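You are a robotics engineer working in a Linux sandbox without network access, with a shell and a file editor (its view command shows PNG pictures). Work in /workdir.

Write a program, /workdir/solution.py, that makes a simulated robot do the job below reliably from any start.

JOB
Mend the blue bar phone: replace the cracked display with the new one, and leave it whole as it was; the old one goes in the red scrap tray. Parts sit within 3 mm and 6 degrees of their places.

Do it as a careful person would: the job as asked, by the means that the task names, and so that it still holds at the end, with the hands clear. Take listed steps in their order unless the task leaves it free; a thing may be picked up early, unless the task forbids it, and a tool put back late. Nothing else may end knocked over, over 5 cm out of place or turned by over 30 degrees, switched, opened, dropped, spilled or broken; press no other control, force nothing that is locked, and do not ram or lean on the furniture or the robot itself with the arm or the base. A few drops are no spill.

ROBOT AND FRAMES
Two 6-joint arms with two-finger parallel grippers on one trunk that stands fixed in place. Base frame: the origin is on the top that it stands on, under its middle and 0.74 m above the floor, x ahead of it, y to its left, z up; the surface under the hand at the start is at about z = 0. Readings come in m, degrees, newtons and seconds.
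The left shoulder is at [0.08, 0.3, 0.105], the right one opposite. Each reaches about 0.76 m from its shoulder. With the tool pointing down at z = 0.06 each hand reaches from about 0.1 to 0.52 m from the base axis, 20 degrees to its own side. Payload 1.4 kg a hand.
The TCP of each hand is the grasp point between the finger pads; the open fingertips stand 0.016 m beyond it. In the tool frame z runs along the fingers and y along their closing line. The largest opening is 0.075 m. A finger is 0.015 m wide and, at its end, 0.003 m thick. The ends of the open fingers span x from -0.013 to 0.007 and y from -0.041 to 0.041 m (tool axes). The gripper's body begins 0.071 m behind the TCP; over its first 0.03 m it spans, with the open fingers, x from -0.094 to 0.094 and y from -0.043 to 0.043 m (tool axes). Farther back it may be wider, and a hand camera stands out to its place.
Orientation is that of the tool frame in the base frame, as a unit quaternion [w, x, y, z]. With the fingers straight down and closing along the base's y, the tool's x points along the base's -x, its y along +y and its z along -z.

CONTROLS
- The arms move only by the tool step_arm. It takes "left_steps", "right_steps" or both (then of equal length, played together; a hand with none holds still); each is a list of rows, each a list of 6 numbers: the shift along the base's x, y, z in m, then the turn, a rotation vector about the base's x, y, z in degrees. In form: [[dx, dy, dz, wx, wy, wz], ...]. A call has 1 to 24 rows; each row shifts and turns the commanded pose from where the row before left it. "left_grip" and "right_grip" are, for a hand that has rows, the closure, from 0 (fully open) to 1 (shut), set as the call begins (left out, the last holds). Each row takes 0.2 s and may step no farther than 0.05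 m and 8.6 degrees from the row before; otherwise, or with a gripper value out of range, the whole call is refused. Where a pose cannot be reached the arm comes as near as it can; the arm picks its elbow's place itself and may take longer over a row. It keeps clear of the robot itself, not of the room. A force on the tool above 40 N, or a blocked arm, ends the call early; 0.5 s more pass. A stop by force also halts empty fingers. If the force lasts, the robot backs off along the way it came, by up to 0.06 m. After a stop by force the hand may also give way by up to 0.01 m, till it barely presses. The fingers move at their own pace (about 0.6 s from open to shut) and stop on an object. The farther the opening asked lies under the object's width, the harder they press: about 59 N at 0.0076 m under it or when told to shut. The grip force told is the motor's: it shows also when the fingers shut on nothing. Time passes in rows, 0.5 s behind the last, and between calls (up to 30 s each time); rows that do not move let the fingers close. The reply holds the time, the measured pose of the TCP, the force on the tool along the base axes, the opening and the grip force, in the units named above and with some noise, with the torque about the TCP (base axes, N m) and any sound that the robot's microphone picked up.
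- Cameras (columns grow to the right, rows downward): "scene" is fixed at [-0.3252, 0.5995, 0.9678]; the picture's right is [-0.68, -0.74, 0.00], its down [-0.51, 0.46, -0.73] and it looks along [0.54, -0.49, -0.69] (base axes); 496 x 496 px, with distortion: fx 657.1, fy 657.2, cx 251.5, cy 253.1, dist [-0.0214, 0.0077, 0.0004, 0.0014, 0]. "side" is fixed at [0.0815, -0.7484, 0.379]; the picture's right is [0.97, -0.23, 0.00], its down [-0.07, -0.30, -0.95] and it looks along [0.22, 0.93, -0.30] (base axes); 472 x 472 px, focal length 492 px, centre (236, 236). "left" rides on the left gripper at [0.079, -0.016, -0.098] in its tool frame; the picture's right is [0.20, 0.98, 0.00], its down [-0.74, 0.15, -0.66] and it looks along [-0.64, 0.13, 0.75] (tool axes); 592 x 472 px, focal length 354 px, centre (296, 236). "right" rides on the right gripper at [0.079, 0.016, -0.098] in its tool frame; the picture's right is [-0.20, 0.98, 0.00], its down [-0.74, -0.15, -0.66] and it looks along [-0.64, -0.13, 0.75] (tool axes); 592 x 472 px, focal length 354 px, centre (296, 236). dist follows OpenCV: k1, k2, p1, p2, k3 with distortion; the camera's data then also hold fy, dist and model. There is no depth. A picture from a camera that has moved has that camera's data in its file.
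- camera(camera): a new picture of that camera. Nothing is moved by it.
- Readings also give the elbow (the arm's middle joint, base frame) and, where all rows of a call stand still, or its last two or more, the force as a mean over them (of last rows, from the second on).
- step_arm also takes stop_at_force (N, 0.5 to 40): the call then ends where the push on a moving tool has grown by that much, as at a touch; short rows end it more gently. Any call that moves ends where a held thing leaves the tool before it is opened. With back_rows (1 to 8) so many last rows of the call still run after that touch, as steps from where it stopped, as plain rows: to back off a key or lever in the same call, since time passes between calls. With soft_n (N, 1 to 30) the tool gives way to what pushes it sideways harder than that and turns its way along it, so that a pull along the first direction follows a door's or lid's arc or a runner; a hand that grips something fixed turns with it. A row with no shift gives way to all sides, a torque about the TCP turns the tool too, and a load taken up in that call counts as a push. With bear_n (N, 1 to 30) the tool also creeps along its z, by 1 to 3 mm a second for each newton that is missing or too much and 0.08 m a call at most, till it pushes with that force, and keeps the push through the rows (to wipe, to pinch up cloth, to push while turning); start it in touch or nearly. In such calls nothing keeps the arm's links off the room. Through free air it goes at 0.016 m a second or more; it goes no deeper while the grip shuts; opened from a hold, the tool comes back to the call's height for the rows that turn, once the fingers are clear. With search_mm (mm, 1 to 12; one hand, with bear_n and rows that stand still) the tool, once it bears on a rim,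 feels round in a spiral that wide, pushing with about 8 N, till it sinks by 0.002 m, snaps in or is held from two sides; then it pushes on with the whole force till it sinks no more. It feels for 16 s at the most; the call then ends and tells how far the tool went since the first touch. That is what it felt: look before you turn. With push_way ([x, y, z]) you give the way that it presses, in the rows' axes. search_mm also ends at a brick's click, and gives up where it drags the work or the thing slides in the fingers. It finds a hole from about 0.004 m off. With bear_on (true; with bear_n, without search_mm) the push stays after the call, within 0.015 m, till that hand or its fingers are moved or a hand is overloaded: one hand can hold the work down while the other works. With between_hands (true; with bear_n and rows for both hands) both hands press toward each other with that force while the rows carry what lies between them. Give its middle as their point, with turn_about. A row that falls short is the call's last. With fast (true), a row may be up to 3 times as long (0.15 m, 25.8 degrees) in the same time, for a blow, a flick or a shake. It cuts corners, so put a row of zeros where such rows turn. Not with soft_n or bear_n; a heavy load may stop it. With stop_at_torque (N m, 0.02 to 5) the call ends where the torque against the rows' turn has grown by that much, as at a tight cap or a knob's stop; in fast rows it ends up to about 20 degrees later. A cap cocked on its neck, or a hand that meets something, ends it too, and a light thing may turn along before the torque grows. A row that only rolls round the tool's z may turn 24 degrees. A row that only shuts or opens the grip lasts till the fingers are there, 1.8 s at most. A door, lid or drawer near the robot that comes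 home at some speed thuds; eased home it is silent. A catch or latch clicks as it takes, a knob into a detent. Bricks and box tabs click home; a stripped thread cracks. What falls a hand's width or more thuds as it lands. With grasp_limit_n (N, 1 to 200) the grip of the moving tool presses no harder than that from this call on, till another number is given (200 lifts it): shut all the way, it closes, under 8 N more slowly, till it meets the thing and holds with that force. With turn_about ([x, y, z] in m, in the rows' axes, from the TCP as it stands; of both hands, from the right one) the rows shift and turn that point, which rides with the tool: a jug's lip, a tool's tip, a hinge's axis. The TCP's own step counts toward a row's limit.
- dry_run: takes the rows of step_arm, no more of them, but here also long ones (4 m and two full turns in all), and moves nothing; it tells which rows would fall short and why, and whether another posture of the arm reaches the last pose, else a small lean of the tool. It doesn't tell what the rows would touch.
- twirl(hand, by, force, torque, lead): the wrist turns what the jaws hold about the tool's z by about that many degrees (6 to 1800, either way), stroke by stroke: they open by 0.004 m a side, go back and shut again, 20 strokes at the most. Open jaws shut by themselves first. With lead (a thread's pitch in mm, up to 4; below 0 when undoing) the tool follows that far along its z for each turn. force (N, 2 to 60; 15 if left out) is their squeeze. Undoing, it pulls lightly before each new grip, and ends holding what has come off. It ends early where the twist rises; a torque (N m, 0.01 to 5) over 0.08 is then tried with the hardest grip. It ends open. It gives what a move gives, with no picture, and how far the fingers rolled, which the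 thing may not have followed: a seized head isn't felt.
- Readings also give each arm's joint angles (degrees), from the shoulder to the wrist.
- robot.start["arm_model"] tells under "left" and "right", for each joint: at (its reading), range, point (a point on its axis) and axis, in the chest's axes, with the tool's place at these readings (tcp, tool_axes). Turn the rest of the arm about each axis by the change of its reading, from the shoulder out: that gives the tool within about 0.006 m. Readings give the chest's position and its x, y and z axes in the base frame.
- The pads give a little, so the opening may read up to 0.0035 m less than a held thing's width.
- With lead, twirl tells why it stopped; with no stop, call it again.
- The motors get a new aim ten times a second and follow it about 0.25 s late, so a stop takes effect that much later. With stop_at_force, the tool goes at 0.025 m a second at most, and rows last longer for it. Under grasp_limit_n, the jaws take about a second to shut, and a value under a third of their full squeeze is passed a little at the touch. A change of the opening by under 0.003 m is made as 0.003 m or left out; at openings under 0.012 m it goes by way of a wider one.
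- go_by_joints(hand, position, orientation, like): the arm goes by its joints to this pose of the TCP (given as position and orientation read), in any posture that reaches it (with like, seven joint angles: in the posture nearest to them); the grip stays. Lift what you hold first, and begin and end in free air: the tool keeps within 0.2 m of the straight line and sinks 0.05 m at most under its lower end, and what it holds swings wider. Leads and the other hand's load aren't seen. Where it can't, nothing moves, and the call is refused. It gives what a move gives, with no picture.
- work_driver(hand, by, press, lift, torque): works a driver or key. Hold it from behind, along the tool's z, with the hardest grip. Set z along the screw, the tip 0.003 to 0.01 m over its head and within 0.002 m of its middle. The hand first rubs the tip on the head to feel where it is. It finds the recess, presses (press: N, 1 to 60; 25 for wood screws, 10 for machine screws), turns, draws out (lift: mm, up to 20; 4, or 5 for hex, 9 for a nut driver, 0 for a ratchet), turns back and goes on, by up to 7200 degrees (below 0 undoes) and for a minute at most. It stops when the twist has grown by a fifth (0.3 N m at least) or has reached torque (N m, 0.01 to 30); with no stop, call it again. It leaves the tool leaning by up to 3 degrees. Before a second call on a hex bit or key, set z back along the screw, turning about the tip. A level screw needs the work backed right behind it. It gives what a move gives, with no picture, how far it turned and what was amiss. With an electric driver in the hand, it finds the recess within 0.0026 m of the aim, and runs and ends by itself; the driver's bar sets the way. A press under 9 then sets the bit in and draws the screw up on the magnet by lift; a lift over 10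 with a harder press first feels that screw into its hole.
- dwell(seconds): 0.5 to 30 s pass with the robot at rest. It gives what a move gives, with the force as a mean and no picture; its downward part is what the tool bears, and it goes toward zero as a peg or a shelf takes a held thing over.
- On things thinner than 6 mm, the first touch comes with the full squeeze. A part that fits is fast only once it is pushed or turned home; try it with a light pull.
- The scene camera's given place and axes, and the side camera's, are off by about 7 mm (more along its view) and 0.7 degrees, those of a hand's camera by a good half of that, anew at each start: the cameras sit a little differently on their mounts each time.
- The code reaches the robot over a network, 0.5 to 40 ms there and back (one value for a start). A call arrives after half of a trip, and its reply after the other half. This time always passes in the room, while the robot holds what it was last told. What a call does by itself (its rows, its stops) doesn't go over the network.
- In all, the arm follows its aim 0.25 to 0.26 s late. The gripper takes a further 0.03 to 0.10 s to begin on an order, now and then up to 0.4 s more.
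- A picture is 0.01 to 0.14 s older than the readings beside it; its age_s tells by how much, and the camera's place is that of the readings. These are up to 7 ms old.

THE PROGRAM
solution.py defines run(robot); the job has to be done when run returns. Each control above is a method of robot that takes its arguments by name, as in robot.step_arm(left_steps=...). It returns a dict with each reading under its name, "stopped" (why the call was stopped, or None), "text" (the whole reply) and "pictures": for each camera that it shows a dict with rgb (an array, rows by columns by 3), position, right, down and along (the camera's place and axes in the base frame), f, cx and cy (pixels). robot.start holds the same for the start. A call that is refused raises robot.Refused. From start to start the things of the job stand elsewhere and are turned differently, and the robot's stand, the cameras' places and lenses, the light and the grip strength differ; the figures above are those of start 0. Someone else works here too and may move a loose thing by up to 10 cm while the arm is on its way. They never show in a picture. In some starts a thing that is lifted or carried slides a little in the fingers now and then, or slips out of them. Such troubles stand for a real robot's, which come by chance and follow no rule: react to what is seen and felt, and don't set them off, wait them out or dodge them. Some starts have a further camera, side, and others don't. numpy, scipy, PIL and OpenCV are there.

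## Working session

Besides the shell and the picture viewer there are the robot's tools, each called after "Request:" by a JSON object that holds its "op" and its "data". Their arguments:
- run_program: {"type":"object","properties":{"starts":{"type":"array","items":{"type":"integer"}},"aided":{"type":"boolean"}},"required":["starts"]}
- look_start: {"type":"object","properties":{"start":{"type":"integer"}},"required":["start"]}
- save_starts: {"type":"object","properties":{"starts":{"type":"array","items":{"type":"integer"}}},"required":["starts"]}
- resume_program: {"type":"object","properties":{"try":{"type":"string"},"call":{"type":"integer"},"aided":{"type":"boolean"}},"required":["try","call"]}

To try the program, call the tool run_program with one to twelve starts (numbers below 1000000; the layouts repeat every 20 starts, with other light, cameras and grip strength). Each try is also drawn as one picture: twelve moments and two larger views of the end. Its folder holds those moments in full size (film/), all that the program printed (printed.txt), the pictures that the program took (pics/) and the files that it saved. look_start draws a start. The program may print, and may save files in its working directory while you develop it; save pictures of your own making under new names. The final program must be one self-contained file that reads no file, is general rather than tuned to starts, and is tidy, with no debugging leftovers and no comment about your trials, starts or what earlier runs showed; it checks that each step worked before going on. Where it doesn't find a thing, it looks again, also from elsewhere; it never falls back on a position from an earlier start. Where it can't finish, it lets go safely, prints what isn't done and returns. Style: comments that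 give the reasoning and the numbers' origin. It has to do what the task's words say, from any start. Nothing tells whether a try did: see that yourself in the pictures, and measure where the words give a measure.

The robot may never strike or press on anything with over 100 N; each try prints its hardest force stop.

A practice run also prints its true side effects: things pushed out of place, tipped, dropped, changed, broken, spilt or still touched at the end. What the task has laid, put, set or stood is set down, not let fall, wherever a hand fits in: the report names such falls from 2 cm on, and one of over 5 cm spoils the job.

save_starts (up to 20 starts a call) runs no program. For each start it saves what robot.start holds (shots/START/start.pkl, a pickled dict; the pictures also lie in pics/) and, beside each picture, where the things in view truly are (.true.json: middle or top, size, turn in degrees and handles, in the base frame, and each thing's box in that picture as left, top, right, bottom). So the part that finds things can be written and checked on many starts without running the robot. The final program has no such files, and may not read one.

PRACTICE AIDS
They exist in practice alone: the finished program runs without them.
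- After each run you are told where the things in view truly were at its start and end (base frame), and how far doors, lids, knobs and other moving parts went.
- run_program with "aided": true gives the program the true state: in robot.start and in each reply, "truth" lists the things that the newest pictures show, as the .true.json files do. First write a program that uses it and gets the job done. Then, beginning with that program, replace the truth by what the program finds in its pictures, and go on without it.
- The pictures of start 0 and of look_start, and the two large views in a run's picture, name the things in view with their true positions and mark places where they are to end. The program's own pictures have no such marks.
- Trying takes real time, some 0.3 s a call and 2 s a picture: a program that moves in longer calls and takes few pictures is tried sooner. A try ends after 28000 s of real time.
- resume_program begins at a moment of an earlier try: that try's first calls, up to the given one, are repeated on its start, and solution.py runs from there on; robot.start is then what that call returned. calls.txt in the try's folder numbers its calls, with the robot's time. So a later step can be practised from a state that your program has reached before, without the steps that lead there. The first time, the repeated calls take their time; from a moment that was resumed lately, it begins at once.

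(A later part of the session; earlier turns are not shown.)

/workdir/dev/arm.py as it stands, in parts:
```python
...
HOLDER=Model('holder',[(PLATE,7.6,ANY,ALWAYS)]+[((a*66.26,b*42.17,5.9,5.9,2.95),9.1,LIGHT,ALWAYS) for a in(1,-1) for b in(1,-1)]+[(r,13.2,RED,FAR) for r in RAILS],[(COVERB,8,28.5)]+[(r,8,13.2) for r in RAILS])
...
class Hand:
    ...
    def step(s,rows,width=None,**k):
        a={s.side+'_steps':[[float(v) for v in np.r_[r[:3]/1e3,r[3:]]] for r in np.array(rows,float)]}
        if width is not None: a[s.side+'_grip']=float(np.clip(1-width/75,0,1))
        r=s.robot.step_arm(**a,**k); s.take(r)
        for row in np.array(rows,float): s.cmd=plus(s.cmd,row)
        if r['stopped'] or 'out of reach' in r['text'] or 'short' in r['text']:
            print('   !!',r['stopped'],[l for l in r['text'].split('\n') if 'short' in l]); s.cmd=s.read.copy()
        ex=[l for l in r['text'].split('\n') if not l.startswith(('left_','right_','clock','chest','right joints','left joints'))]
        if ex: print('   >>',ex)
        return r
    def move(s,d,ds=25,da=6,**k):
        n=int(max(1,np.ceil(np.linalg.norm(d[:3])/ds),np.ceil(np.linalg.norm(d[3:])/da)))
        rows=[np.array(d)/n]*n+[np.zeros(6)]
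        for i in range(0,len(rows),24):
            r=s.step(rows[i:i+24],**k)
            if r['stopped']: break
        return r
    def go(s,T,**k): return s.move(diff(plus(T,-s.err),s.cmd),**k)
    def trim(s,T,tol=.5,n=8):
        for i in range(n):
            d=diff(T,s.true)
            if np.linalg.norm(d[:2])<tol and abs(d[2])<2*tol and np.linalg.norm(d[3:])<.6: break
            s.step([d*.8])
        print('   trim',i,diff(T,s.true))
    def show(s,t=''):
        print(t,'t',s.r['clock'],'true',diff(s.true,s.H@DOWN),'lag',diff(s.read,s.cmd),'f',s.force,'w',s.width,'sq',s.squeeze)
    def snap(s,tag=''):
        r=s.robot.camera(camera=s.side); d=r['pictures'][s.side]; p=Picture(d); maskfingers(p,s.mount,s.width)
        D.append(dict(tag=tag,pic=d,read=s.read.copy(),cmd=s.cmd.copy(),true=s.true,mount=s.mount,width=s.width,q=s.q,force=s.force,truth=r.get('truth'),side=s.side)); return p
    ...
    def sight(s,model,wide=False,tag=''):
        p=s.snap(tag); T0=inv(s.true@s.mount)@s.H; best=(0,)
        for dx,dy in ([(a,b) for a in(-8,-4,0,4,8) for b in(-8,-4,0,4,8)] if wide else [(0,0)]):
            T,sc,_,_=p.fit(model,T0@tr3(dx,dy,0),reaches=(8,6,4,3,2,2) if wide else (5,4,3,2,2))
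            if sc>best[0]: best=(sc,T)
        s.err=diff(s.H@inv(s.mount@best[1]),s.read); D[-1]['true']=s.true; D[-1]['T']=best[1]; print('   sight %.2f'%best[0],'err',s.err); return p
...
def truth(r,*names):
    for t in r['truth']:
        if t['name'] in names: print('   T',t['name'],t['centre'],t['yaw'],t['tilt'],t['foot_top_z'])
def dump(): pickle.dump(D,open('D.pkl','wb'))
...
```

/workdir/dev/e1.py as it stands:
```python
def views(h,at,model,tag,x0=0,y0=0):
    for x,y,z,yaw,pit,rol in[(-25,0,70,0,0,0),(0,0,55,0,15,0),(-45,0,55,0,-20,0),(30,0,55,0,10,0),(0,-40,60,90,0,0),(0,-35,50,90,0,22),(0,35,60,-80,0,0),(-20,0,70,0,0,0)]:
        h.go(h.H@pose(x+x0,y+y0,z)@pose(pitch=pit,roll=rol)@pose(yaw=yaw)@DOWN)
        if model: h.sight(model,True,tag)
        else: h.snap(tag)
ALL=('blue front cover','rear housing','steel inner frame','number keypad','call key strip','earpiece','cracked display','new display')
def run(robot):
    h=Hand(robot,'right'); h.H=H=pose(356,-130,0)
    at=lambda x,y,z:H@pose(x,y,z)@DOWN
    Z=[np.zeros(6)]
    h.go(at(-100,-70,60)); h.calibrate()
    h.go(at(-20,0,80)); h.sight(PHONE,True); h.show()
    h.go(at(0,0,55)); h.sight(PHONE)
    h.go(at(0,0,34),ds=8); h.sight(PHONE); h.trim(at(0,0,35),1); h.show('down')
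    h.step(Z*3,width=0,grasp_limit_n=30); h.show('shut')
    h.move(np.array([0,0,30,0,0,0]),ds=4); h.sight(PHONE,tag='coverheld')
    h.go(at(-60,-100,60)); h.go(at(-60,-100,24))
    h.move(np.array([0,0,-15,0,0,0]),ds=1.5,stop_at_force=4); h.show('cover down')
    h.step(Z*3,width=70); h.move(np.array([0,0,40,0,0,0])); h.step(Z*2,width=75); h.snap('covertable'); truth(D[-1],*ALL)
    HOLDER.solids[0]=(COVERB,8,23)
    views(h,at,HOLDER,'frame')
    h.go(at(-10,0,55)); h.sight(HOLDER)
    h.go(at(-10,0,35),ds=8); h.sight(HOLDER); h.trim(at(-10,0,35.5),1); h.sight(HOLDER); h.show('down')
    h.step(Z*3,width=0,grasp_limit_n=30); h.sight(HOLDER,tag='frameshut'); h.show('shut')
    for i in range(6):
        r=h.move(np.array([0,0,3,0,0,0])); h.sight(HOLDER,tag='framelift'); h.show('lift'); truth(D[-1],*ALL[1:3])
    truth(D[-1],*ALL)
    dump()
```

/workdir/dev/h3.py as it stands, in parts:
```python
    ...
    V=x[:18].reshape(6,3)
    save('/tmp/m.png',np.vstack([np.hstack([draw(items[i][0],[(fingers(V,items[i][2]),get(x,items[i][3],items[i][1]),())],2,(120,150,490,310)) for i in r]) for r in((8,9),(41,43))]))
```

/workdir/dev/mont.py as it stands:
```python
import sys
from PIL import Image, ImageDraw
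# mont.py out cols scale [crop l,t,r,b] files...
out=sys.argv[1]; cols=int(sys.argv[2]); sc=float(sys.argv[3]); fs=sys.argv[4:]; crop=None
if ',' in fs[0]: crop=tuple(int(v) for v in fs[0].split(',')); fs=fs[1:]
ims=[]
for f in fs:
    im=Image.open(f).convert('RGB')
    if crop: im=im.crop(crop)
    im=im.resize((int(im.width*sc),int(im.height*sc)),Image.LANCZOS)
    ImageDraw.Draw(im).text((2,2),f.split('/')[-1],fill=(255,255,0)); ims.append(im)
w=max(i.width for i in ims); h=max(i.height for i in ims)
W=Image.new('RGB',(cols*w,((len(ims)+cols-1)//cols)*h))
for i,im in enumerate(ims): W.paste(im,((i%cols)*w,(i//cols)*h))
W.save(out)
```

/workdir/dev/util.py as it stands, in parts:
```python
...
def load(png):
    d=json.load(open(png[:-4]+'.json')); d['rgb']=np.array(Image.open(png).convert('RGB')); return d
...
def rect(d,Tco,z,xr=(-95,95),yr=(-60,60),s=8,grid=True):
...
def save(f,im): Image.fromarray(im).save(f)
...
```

```bash
cd /workdir/runs/007_start0; head -34 printed.txt | cut -c1-200; cd /workdir/dev; cat > dv.py <<'EOF'
from util import *
import PIL.ImageDraw
# dv.py run tagregex cols scale crop
import re
D=pickle.load(open(glob.glob(f'/workdir/runs/{sys.argv[1]}*/D.pkl')[0],'rb'))
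cols=int(sys.argv[3]); sc=float(sys.argv[4]); c=[int(v) for v in sys.argv[5].split(',')]
ims=[]
for i,d in enumerate(D):
    if re.fullmatch(sys.argv[2],d['tag']) or str(i) in sys.argv[2].split('|'):
        im=cv2.resize(d['pic']['rgb'][c[1]:c[3],c[0]:c[2]],None,fx=sc,fy=sc,interpolation=cv2.INTER_CUBIC); cv2.putText(im,'%d %s'%(i,d['tag']),(3,14),0,.5,(255,255,0)); ims.append(im)
while len(ims)%cols: ims.append(ims[0]*0)
save('/tmp/m.png',np.vstack([np.hstack(ims[i:i+cols]) for i in range(0,len(ims),cols)]))
EOF
python3 dv.py 007 'frame|covertable' 3 1.5 100,0,500,340
```

```text
mount 0.7560975609756098 [-0.7 -2.   9.3  0.1 -0.1 -0.5]
   sight 0.99 err [-1.7 -0.9  1.5  1.6  0.8 -1.7]
 t 4.3 true [-22.3  -1.7  80.1   2.2   0.6  -1.8] lag [-0.6 -0.8 -1.4  0.6 -0.2 -0.1] f [-1.4 -1.2 -1.1] w 74.89999999999999 sq 0.0
   sight 0.95 err [-2.8 -0.6  1.1  1.6  1.  -1.6]
   sight 0.91 err [-2.9 -0.8  1.1  1.6  0.7 -1.6]
   trim 6 [-0.4  0.1 -0.7  0.3  0.4 -0.1]
down t 12.3 true [ 0.4 -0.1 35.7 -0.3 -0.4  0.1] lag [-0.7  0.3 -4.  -0.5  0.3  0.2] f [ 1.5  0.6 -0.5] w 74.89999999999999 sq 0.1
shut t 14.2 true [ 1.   0.2 36.6 -0.1 -0.5 -0.1] lag [-0.1  0.6 -3.1 -0.2  0.2 -0. ] f [-0.4  0.4  0. ] w 55.599999999999994 sq 27.7
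   >> ['heard: pop']
   sight 0.35 err [-0.6 -1.7  0.4  2.8  2.8 -1.6]
   !! stopped in row 6 (right hand): the force on the tool changed by as much as was asked; the commanded pose now lies on the row's line, as far along as the tool got []
   >> ["stopped in row 6 (right hand): the force on the tool changed by as much as was asked; the commanded pose now lies on the row's line, as far along as the tool got"]
cover down t 21.2 true [-59.7 -98.   21.4   0.1   0.   -0.1] lag [0. 0. 0. 0. 0. 0.] f [0.3 1.2 0.9] w 55.599999999999994 sq 27.1
   T new display [0.388, 0.01, 0.003] 46.0 0 [0.0, 0.006]
   T call key strip [0.35, -0.13, 0.026] -90.0 0 [0.023, 0.029]
   T number keypad [0.32, -0.13, 0.026] -90.0 0 [0.023, 0.029]
   T rear housing [0.356, -0.13, 0.014] -90.0 0 [0.008, 0.019]
   T steel inner frame [0.356, -0.13, 0.02] -90.0 0 [0.016, 0.024]
   T blue front cover [0.293, -0.226, 0.006] -90.0 0 [0.0, 0.012]
   T cracked display [0.38, -0.13, 0.019] -90.0 0 [0.016, 0.022]
   sight 0.99 err [-2.5 -1.2  1.   1.6  1.  -1.6]
   sight 0.89 err [ 0.7  1.   1.7  1.   1.1 -2.2]
   sight 0.95 err [-4.3 -1.8 -1.1  1.7  1.1 -0.9]
   sight 0.88 err [-0.8 -0.   1.4  1.9  0.4 -1.5]
   sight 0.89 err [-3.3 -3.4 -1.6  1.6  0.8 -1.8]
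   sight 0.93 err [-3.3 -2.   0.1  1.1  0.8 -1.2]
   sight 0.89 err [-0.1 -1.6  1.2  1.2  0.9 -1.8]
   sight 0.99 err [-1.9 -1.1  1.6  1.5  1.  -1.8]
   sight 1.00 err [-2.9  0.2  1.6  1.6  1.1 -1.6]
   sight 0.96 err [-3.   0.3  1.5  1.5  1.1 -1.6]
   trim 6 [-0.5  0.5 -0.2  0.1  0.   0.1]
   sight 0.94 err [-2.4 -0.5  1.1  1.5  1.  -1.6]
down t 58.8 true [-8.9 -1.3 35.3 -0.1 -0.1 -0.1] lag [-2.2 -1.3 -0.8 -0.6  0.3  0. ] f [-2.  -1.2 -0.7] w 74.5 sq 0.1
   sight 0.91 err [-2.4 -0.5  1.   1.6  1.6 -1.7]
```

View /tmp/m.png

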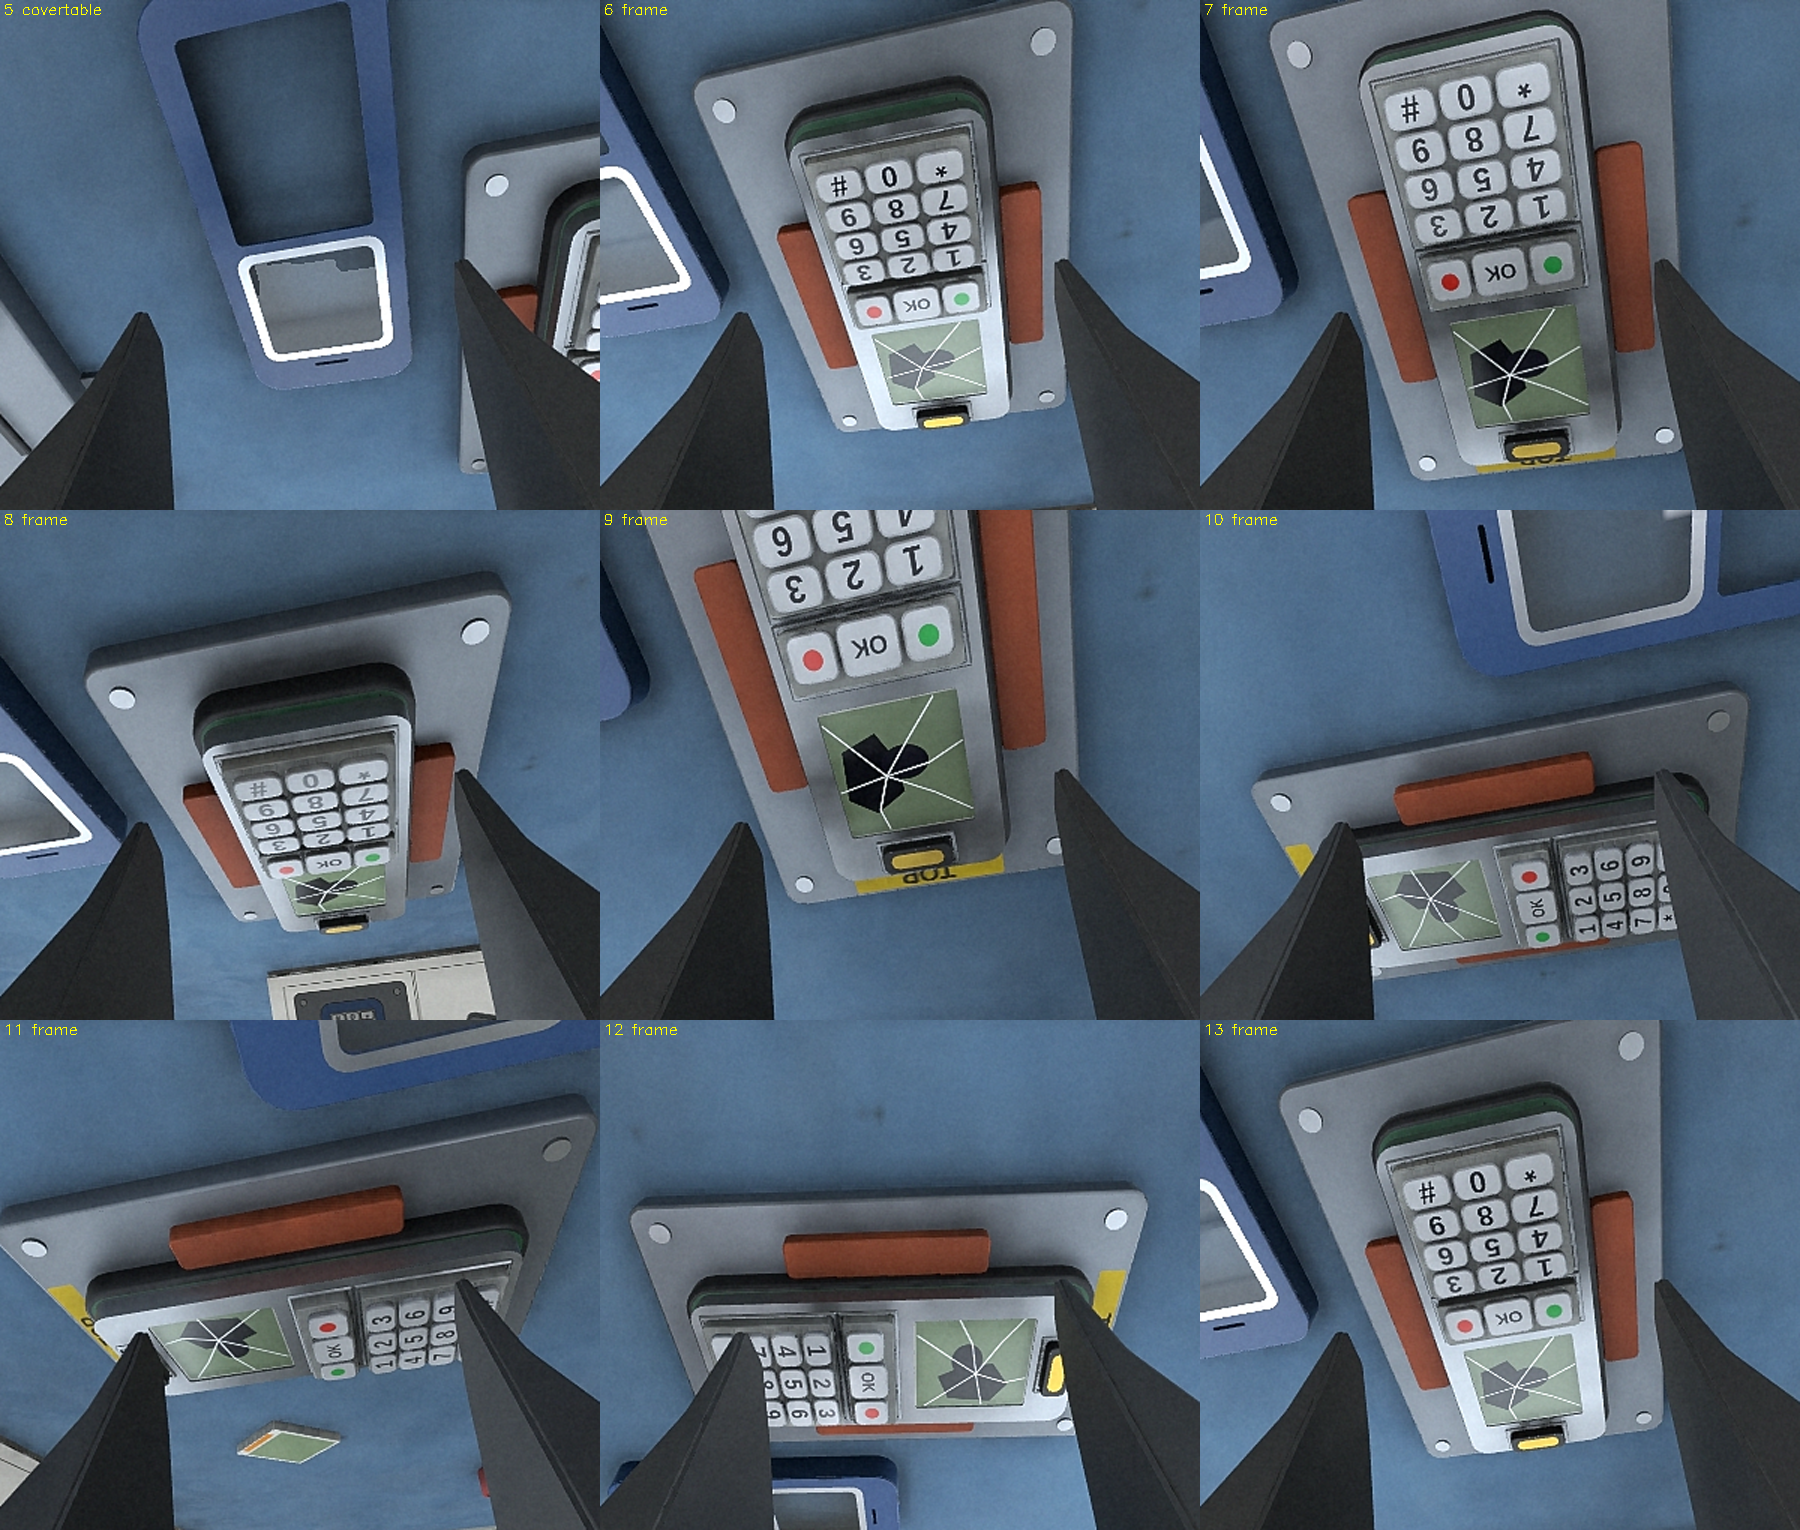

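```bash
cd /workdir/dev && python3 - <<'EOF'
s=open('e1.py').read()
s=s[:s.index("    views(h,at,HOLDER,'frame')")]+"""    h.go(at(-10,0,55)); h.sight(HOLDER,True)
    h.go(at(-10,0,34.5),ds=8); h.sight(HOLDER); h.trim(at(-10,0,35),1); h.show('down')
    h.step(Z*3,width=0,grasp_limit_n=30); h.sight(HOLDER,tag='frameshut'); h.show('shut')
    h.move(np.array([0,0,25,0,0,0]),ds=4); h.snap('frameheld'); truth(D[-1],*ALL)
    h.go(at(-70,90,60),ds=15); h.go(at(-70,90,24),ds=10)
    h.move(np.array([0,0,-15,0,0,0]),ds=1.5,stop_at_force=4); h.show('frame down'); h.snap('frameheld')
    h.step(Z*3,width=70); h.move(np.array([0,0,40,0,0,0])); h.step(Z*2,width=75); h.snap('frametable'); truth(D[-1],*ALL)
    HOLDER.solids[0]=(COVERB,8,16)
    views(h,at,HOLDER,'disp')
    h.go(at(24,0,55),width=56); h.sight(HOLDER)
    h.go(at(24,0,34),ds=8); h.sight(HOLDER); h.trim(at(24,0,34),1); h.sight(HOLDER); h.show('down')
    h.step(Z*3,width=0,grasp_limit_n=20); h.sight(HOLDER,tag='dshut'); h.show('shut')
    for i in range(4):
        r=h.move(np.array([0,0,3,0,0,0])); h.sight(HOLDER,tag='dlift'); h.show('lift'); truth(D[-1],'cracked display')
    h.move(np.array([0,0,20,0,0,0]))
    h.go(at(60,-90,60),ds=15); h.go(at(60,-90,24),ds=10)
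    h.move(np.array([0,0,-15,0,0,0]),ds=1.5,stop_at_force=4); h.show('disp down'); h.snap('dheld')
    h.step(Z*3,width=60); h.move(np.array([0,0,40,0,0,0])); h.step(Z*2,width=75); h.snap('dtable'); truth(D[-1],*ALL)
    views(h,at,HOLDER,'empty')
    dump()
"""
open('e1.py','w').write(s)
s=open('arm.py').read()
s=s.replace("print('   !!',r['stopped'],","print('   !!',(r['stopped'] or '')[:60],").replace("'right joints','left joints')","'right joints','left joints','stopped in')")
open('arm.py','w').write(s)
EOF
cat vis.py arm.py e1.py > ../solution.py
```

```text
(no output)
```

Request:
{"op": "run_program", "data": {"starts": [0], "aided": true}}

```text
start 0: the program ran to its end; ended at 119 s after 100 calls; force stops 0; side effects: none; picture: runs/008_start0/film.png
truly, at the start (base frame, m): new display middle [0.388, 0.01, 0.003], turned 46.0 degrees; call key strip middle [0.35, -0.13, 0.026], turned -90.0 degrees; number keypad middle [0.32, -0.13, 0.026], turned -90.0 degrees; rear housing middle [0.356, -0.13, 0.014], turned -90.0 degrees; steel inner frame middle [0.356, -0.13, 0.02], turned -90.0 degrees; blue front cover middle [0.356, -0.13, 0.023], turned -90.0 degrees; cracked display middle [0.38, -0.13, 0.019], turned -90.0 degrees; scrap tray top [0.218, 0.088, 0.004], turned -115.0 degrees; gold phone body middle [0.296, -0.53, 0.004], turned -90.0 degrees; red scrap tray middle [0.218, 0.088, 0.01], turned -115.0 degrees; red pressure plate middle [0.451, -0.57, 0.017], turned 0.0 degrees; screen press leaflet middle [0.619, -0.545, 0.133], turned -90.0 degrees; bar phone leaflet middle [0.617, 0.025, 0.133], turned -89.0 degrees; new white screen middle [0.296, -0.62, 0.015], turned -90.0 degrees; screen rest middle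 [0.296, -0.62, 0.007], turned -90.0 degrees
truly, at the end (base frame, m): new display middle [0.388, 0.01, 0.003], turned 46.0 degrees; earpiece middle [0.348, -0.041, 0.009], turned -90.0 degrees; call key strip middle [0.29, -0.042, 0.01], turned -90.0 degrees; number keypad middle [0.261, -0.042, 0.01], turned -90.0 degrees; rear housing middle [0.356, -0.13, 0.014], turned -90.0 degrees; steel inner frame middle [0.296, -0.042, 0.004], turned -90.0 degrees; blue front cover middle [0.296, -0.227, 0.006], turned -90.0 degrees; cracked display middle [0.414, -0.22, 0.003], turned -90.0 degrees; scrap tray top [0.218, 0.088, 0.004], turned -115.0 degrees; red scrap tray middle [0.218, 0.088, 0.01], turned -115.0 degrees; bar phone leaflet middle [0.617, 0.025, 0.133], turned -89.0 degrees; gold phone body middle [0.296, -0.53, 0.004], turned -90.0 degrees
sight 0.93 err [-2.8 -0.4  1.1  1.7  0.9 -1.3]
   sight 0.89 err [-1.6 -0.2  0.9  1.4  1.7 -1.7]
   trim 4 [ 0.6 -0.2  0.9  0.1  0.  -0. ]
   sight 0.88 err [-0.9 -1.5  1.1  1.4  1.7 -2. ]
down t 74.6 true [24.1 -1.1 33.3 -0.1 -0.  -0.2] lag [-3.6 -1.3 -2.  -0.3  0.  -0. ] f [-2.  -1.   0.3] w 56.0 sq 0.0
   sight 0.91 err [-2.1 -1.1  0.6  1.5  1.  -1.4]
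shut t 76.8 true [24.1 -0.1 33.5  0.3 -1.   0.4] lag [-2.4 -0.7 -1.3  0.  -0.2  0.1] f [ 0.3 -0.6 -0.3] w 43.0 sq 16.5
   sight 0.90 err [-1.9 -0.7  0.5  1.4  1.  -1.3]
lift t 77.8 true [24.1  0.  33.6  0.2 -1.   0.4] lag [-2.6 -1.  -4.1  0.  -0.2 -0. ] f [-1.5 -0.4 -1.2] w 43.0 sq 16.2
   T cracked display [0.38, -0.13, 0.019] -90.0 0 [0.016, 0.022]
   sight 0.90 err [-1.8 -1.   0.7  1.3  1.  -1.3]
lift t 79.3 true [25.  -0.  38.9 -0.  -1.   0.4] lag [-1.8 -0.7 -2.  -0.1 -0.2 -0. ] f [-0.8 -0.8 -0.6] w 39.199999999999996 sq 15.9
   T cracked display [0.381, -0.13, 0.021] -90.0 0 [0.018, 0.024]
   sight 0.90 err [-2.2 -0.7  0.4  1.2  1.  -1.3]
lift t 80.3 true [25.   0.  41.5 -0.  -0.9  0.4] lag [-1.4 -1.  -2.1 -0.1 -0.2 -0. ] f [2.2 1.  0.6] w 39.199999999999996 sq 16.0
   T cracked display [0.381, -0.13, 0.024] -90.0 0 [0.021, 0.026]
   sight 0.90 err [-1.9 -0.5  0.6  1.2  1.  -1.5]
lift t 81.3 true [23.5 -0.7 42.2 -0.3 -0.5  0.4] lag [-3.2 -1.9 -4.6 -0.3  0.3  0.1] f [-1.1  0.4 -1.1] w 39.199999999999996 sq 16.2
   T cracked display [0.379, -0.131, 0.024] -90.0 1 [0.021, 0.027]
   !! stopped in row 7 (right hand): the force on the tool changed []
disp down t 87.9 true [ 58.6 -90.6  20.2  -0.4  -0.6   0.4] lag [0. 0. 0. 0. 0. 0.] f [0.6 0.  0.4] w 39.199999999999996 sq 16.3
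   T new display [0.388, 0.01, 0.003] 46.0 0 [0.0, 0.006]
   T call key strip [0.29, -0.042, 0.01] -90.0 0 [0.006, 0.013]
   T number keypad [0.261, -0.042, 0.01] -90.0 0 [0.006, 0.013]
   T rear housing [0.356, -0.13, 0.014] -90.0 0 [0.008, 0.019]
   T steel inner frame [0.296, -0.042, 0.004] -90.0 0 [0.0, 0.007]
   T blue front cover [0.296, -0.227, 0.006] -90.0 0 [0.0, 0.012]
   T cracked display [0.414, -0.22, 0.003] -90.0 0 [0.0, 0.006]
   sight 0.98 err [-2.5 -1.1  1.1  1.5  1.  -1.6]
   sight 0.90 err [ 0.6  1.1  1.7  1.1  1.1 -2. ]
   sight 0.99 err [-4.3 -1.9 -0.9  1.6  1.1 -0.9]
   sight 0.88 err [-0.6  0.4  1.   1.4  0.4 -1.5]
   sight 0.92 err [-3.3 -3.1 -1.5  1.5  0.9 -1.6]
   sight 0.96 err [-3.6 -2.2  0.   1.6  0.7 -1.4]
   sight 0.92 err [ 0.2 -1.6  1.3  1.2  1.1 -1.9]
   sight 0.99 err [-2.1 -1.3  1.   1.6  0.8 -1.7]
```

```bash
cd /workdir/dev; python3 - <<'EOF'
import pickle
D=pickle.load(open('/workdir/runs/008_start0/D.pkl','rb')); print([(i,d['tag']) for i,d in enumerate(D)])
EOF
python3 dv.py 008 'frametable|dshut|12|13|15|17|32|33|37' 3 1.5 100,0,500,340
```

```text
[(0, 'cal'), (1, ''), (2, ''), (3, ''), (4, 'coverheld'), (5, 'covertable'), (6, ''), (7, ''), (8, 'frameshut'), (9, 'frameheld'), (10, 'frameheld'), (11, 'frametable'), (12, 'disp'), (13, 'disp'), (14, 'disp'), (15, 'disp'), (16, 'disp'), (17, 'disp'), (18, 'disp'), (19, 'disp'), (20, ''), (21, ''), (22, ''), (23, 'dshut'), (24, 'dlift'), (25, 'dlift'), (26, 'dlift'), (27, 'dlift'), (28, 'dheld'), (29, 'dtable'), (30, 'empty'), (31, 'empty'), (32, 'empty'), (33, 'empty'), (34, 'empty'), (35, 'empty'), (36, 'empty'), (37, 'empty')]
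```

View /tmp/m.png

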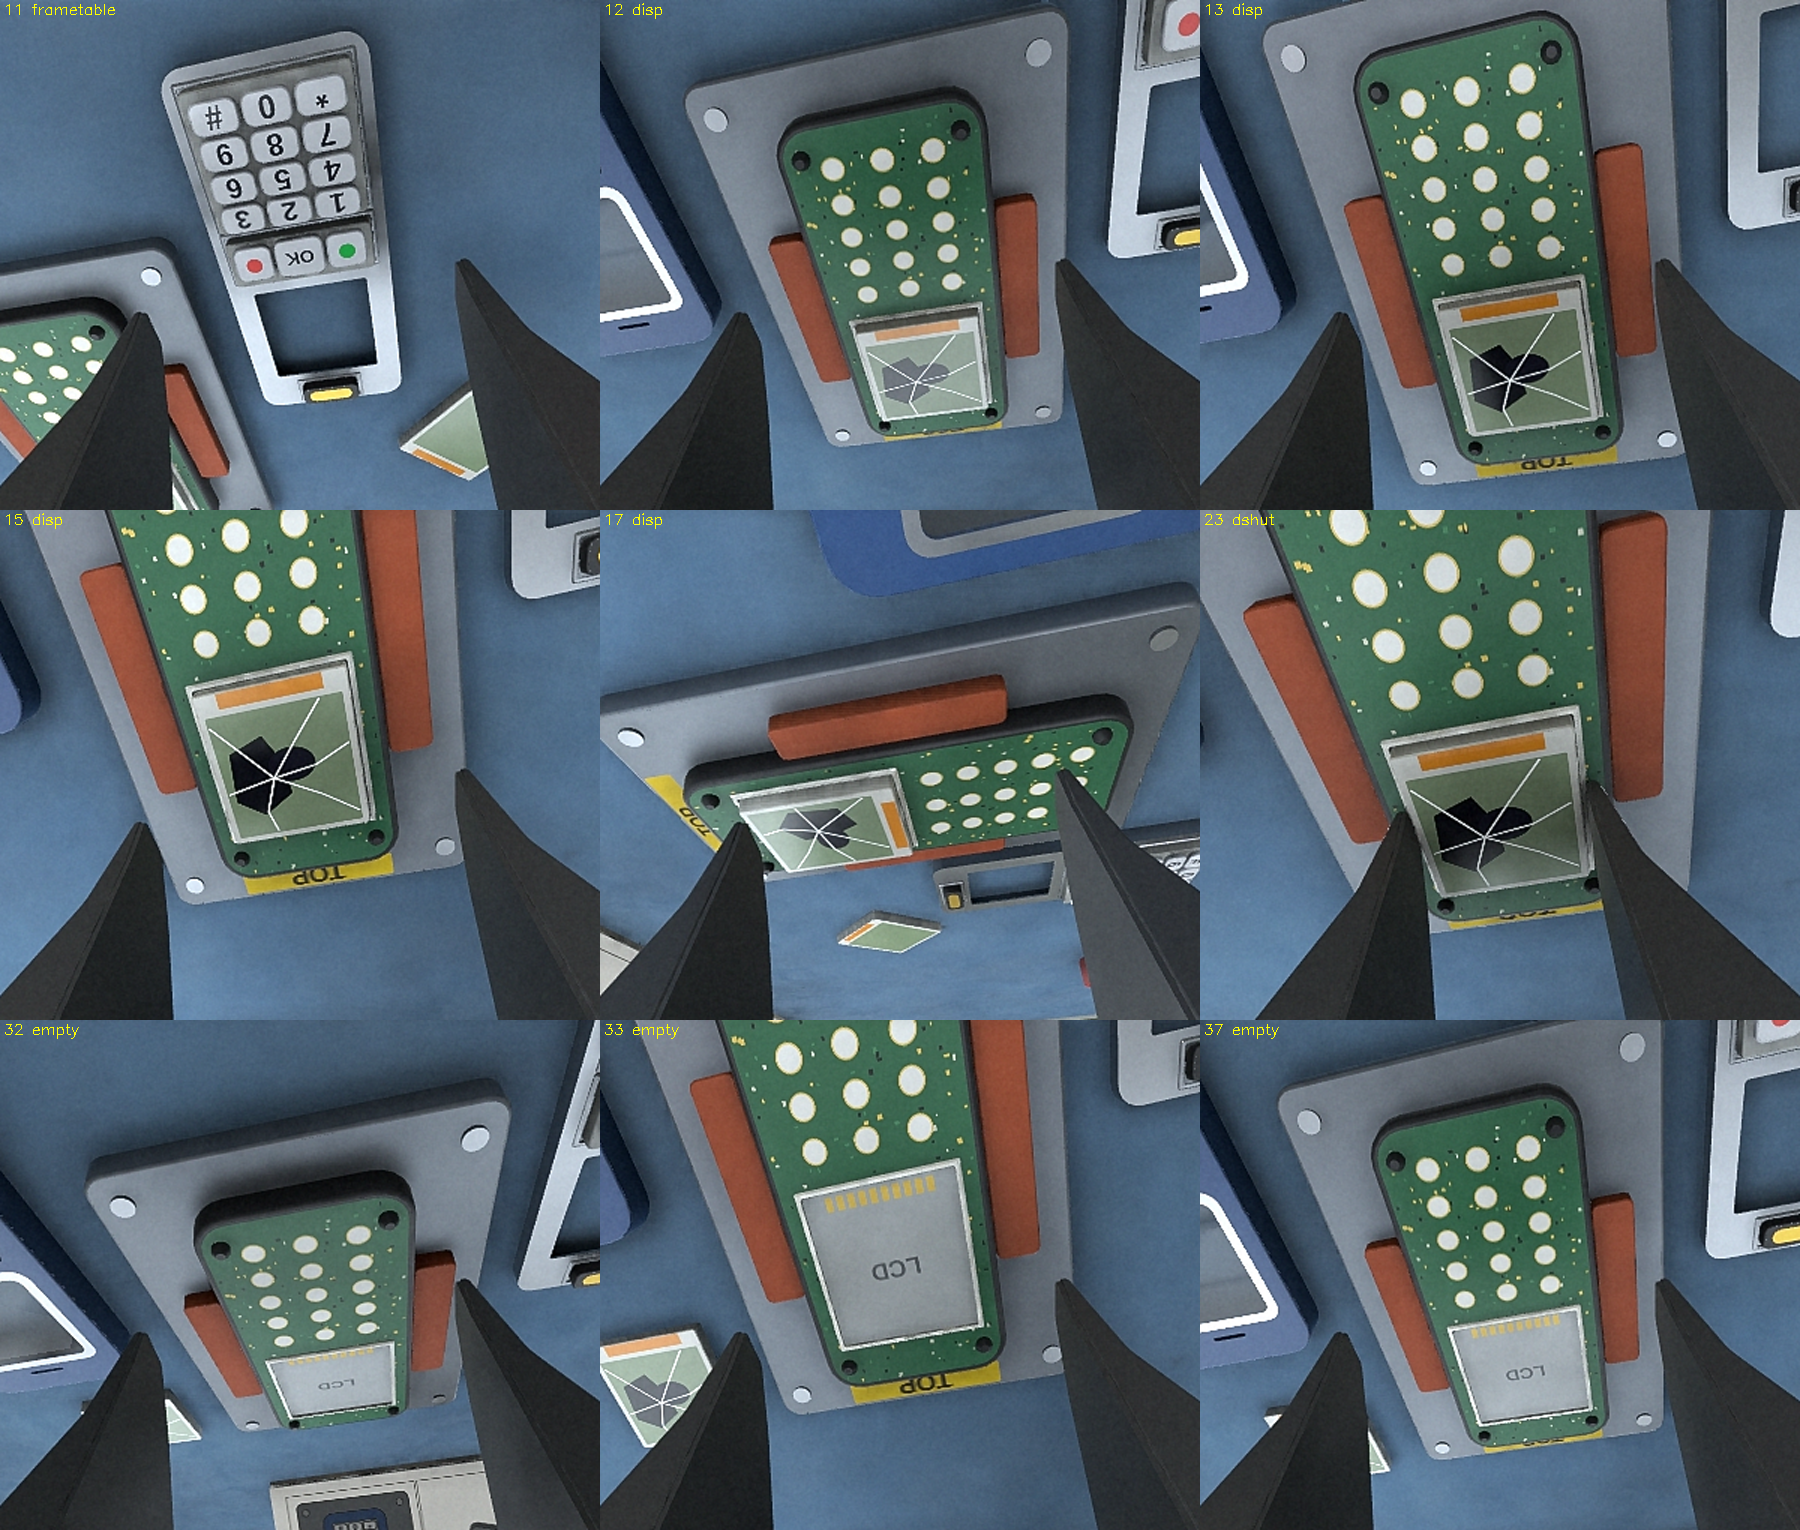

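```bash
cd /workdir/dev
cat > r1.py <<'EOF'
from util import *
D=pickle.load(open('/workdir/runs/008_start0/D.pkl','rb')); D7=pickle.load(open('/workdir/runs/007_start0/D.pkl','rb'))
k=dict(xr=(-68,68),yr=(-32,32),s=7)
a=[rect(D[31]['pic'],D[31]['T'],16,**k),rect(D[13]['pic'],D[13]['T'],21.6,**k),rect(D7[7]['pic'],D7[7]['T'],23,**k),rect(D7[7]['pic'],D7[7]['T'],27,**k)]
save('/tmp/m.png',np.vstack([np.hstack(a[:2]),np.hstack(a[2:])]))
EOF
python3 r1.py
```

```text
(no output)
```

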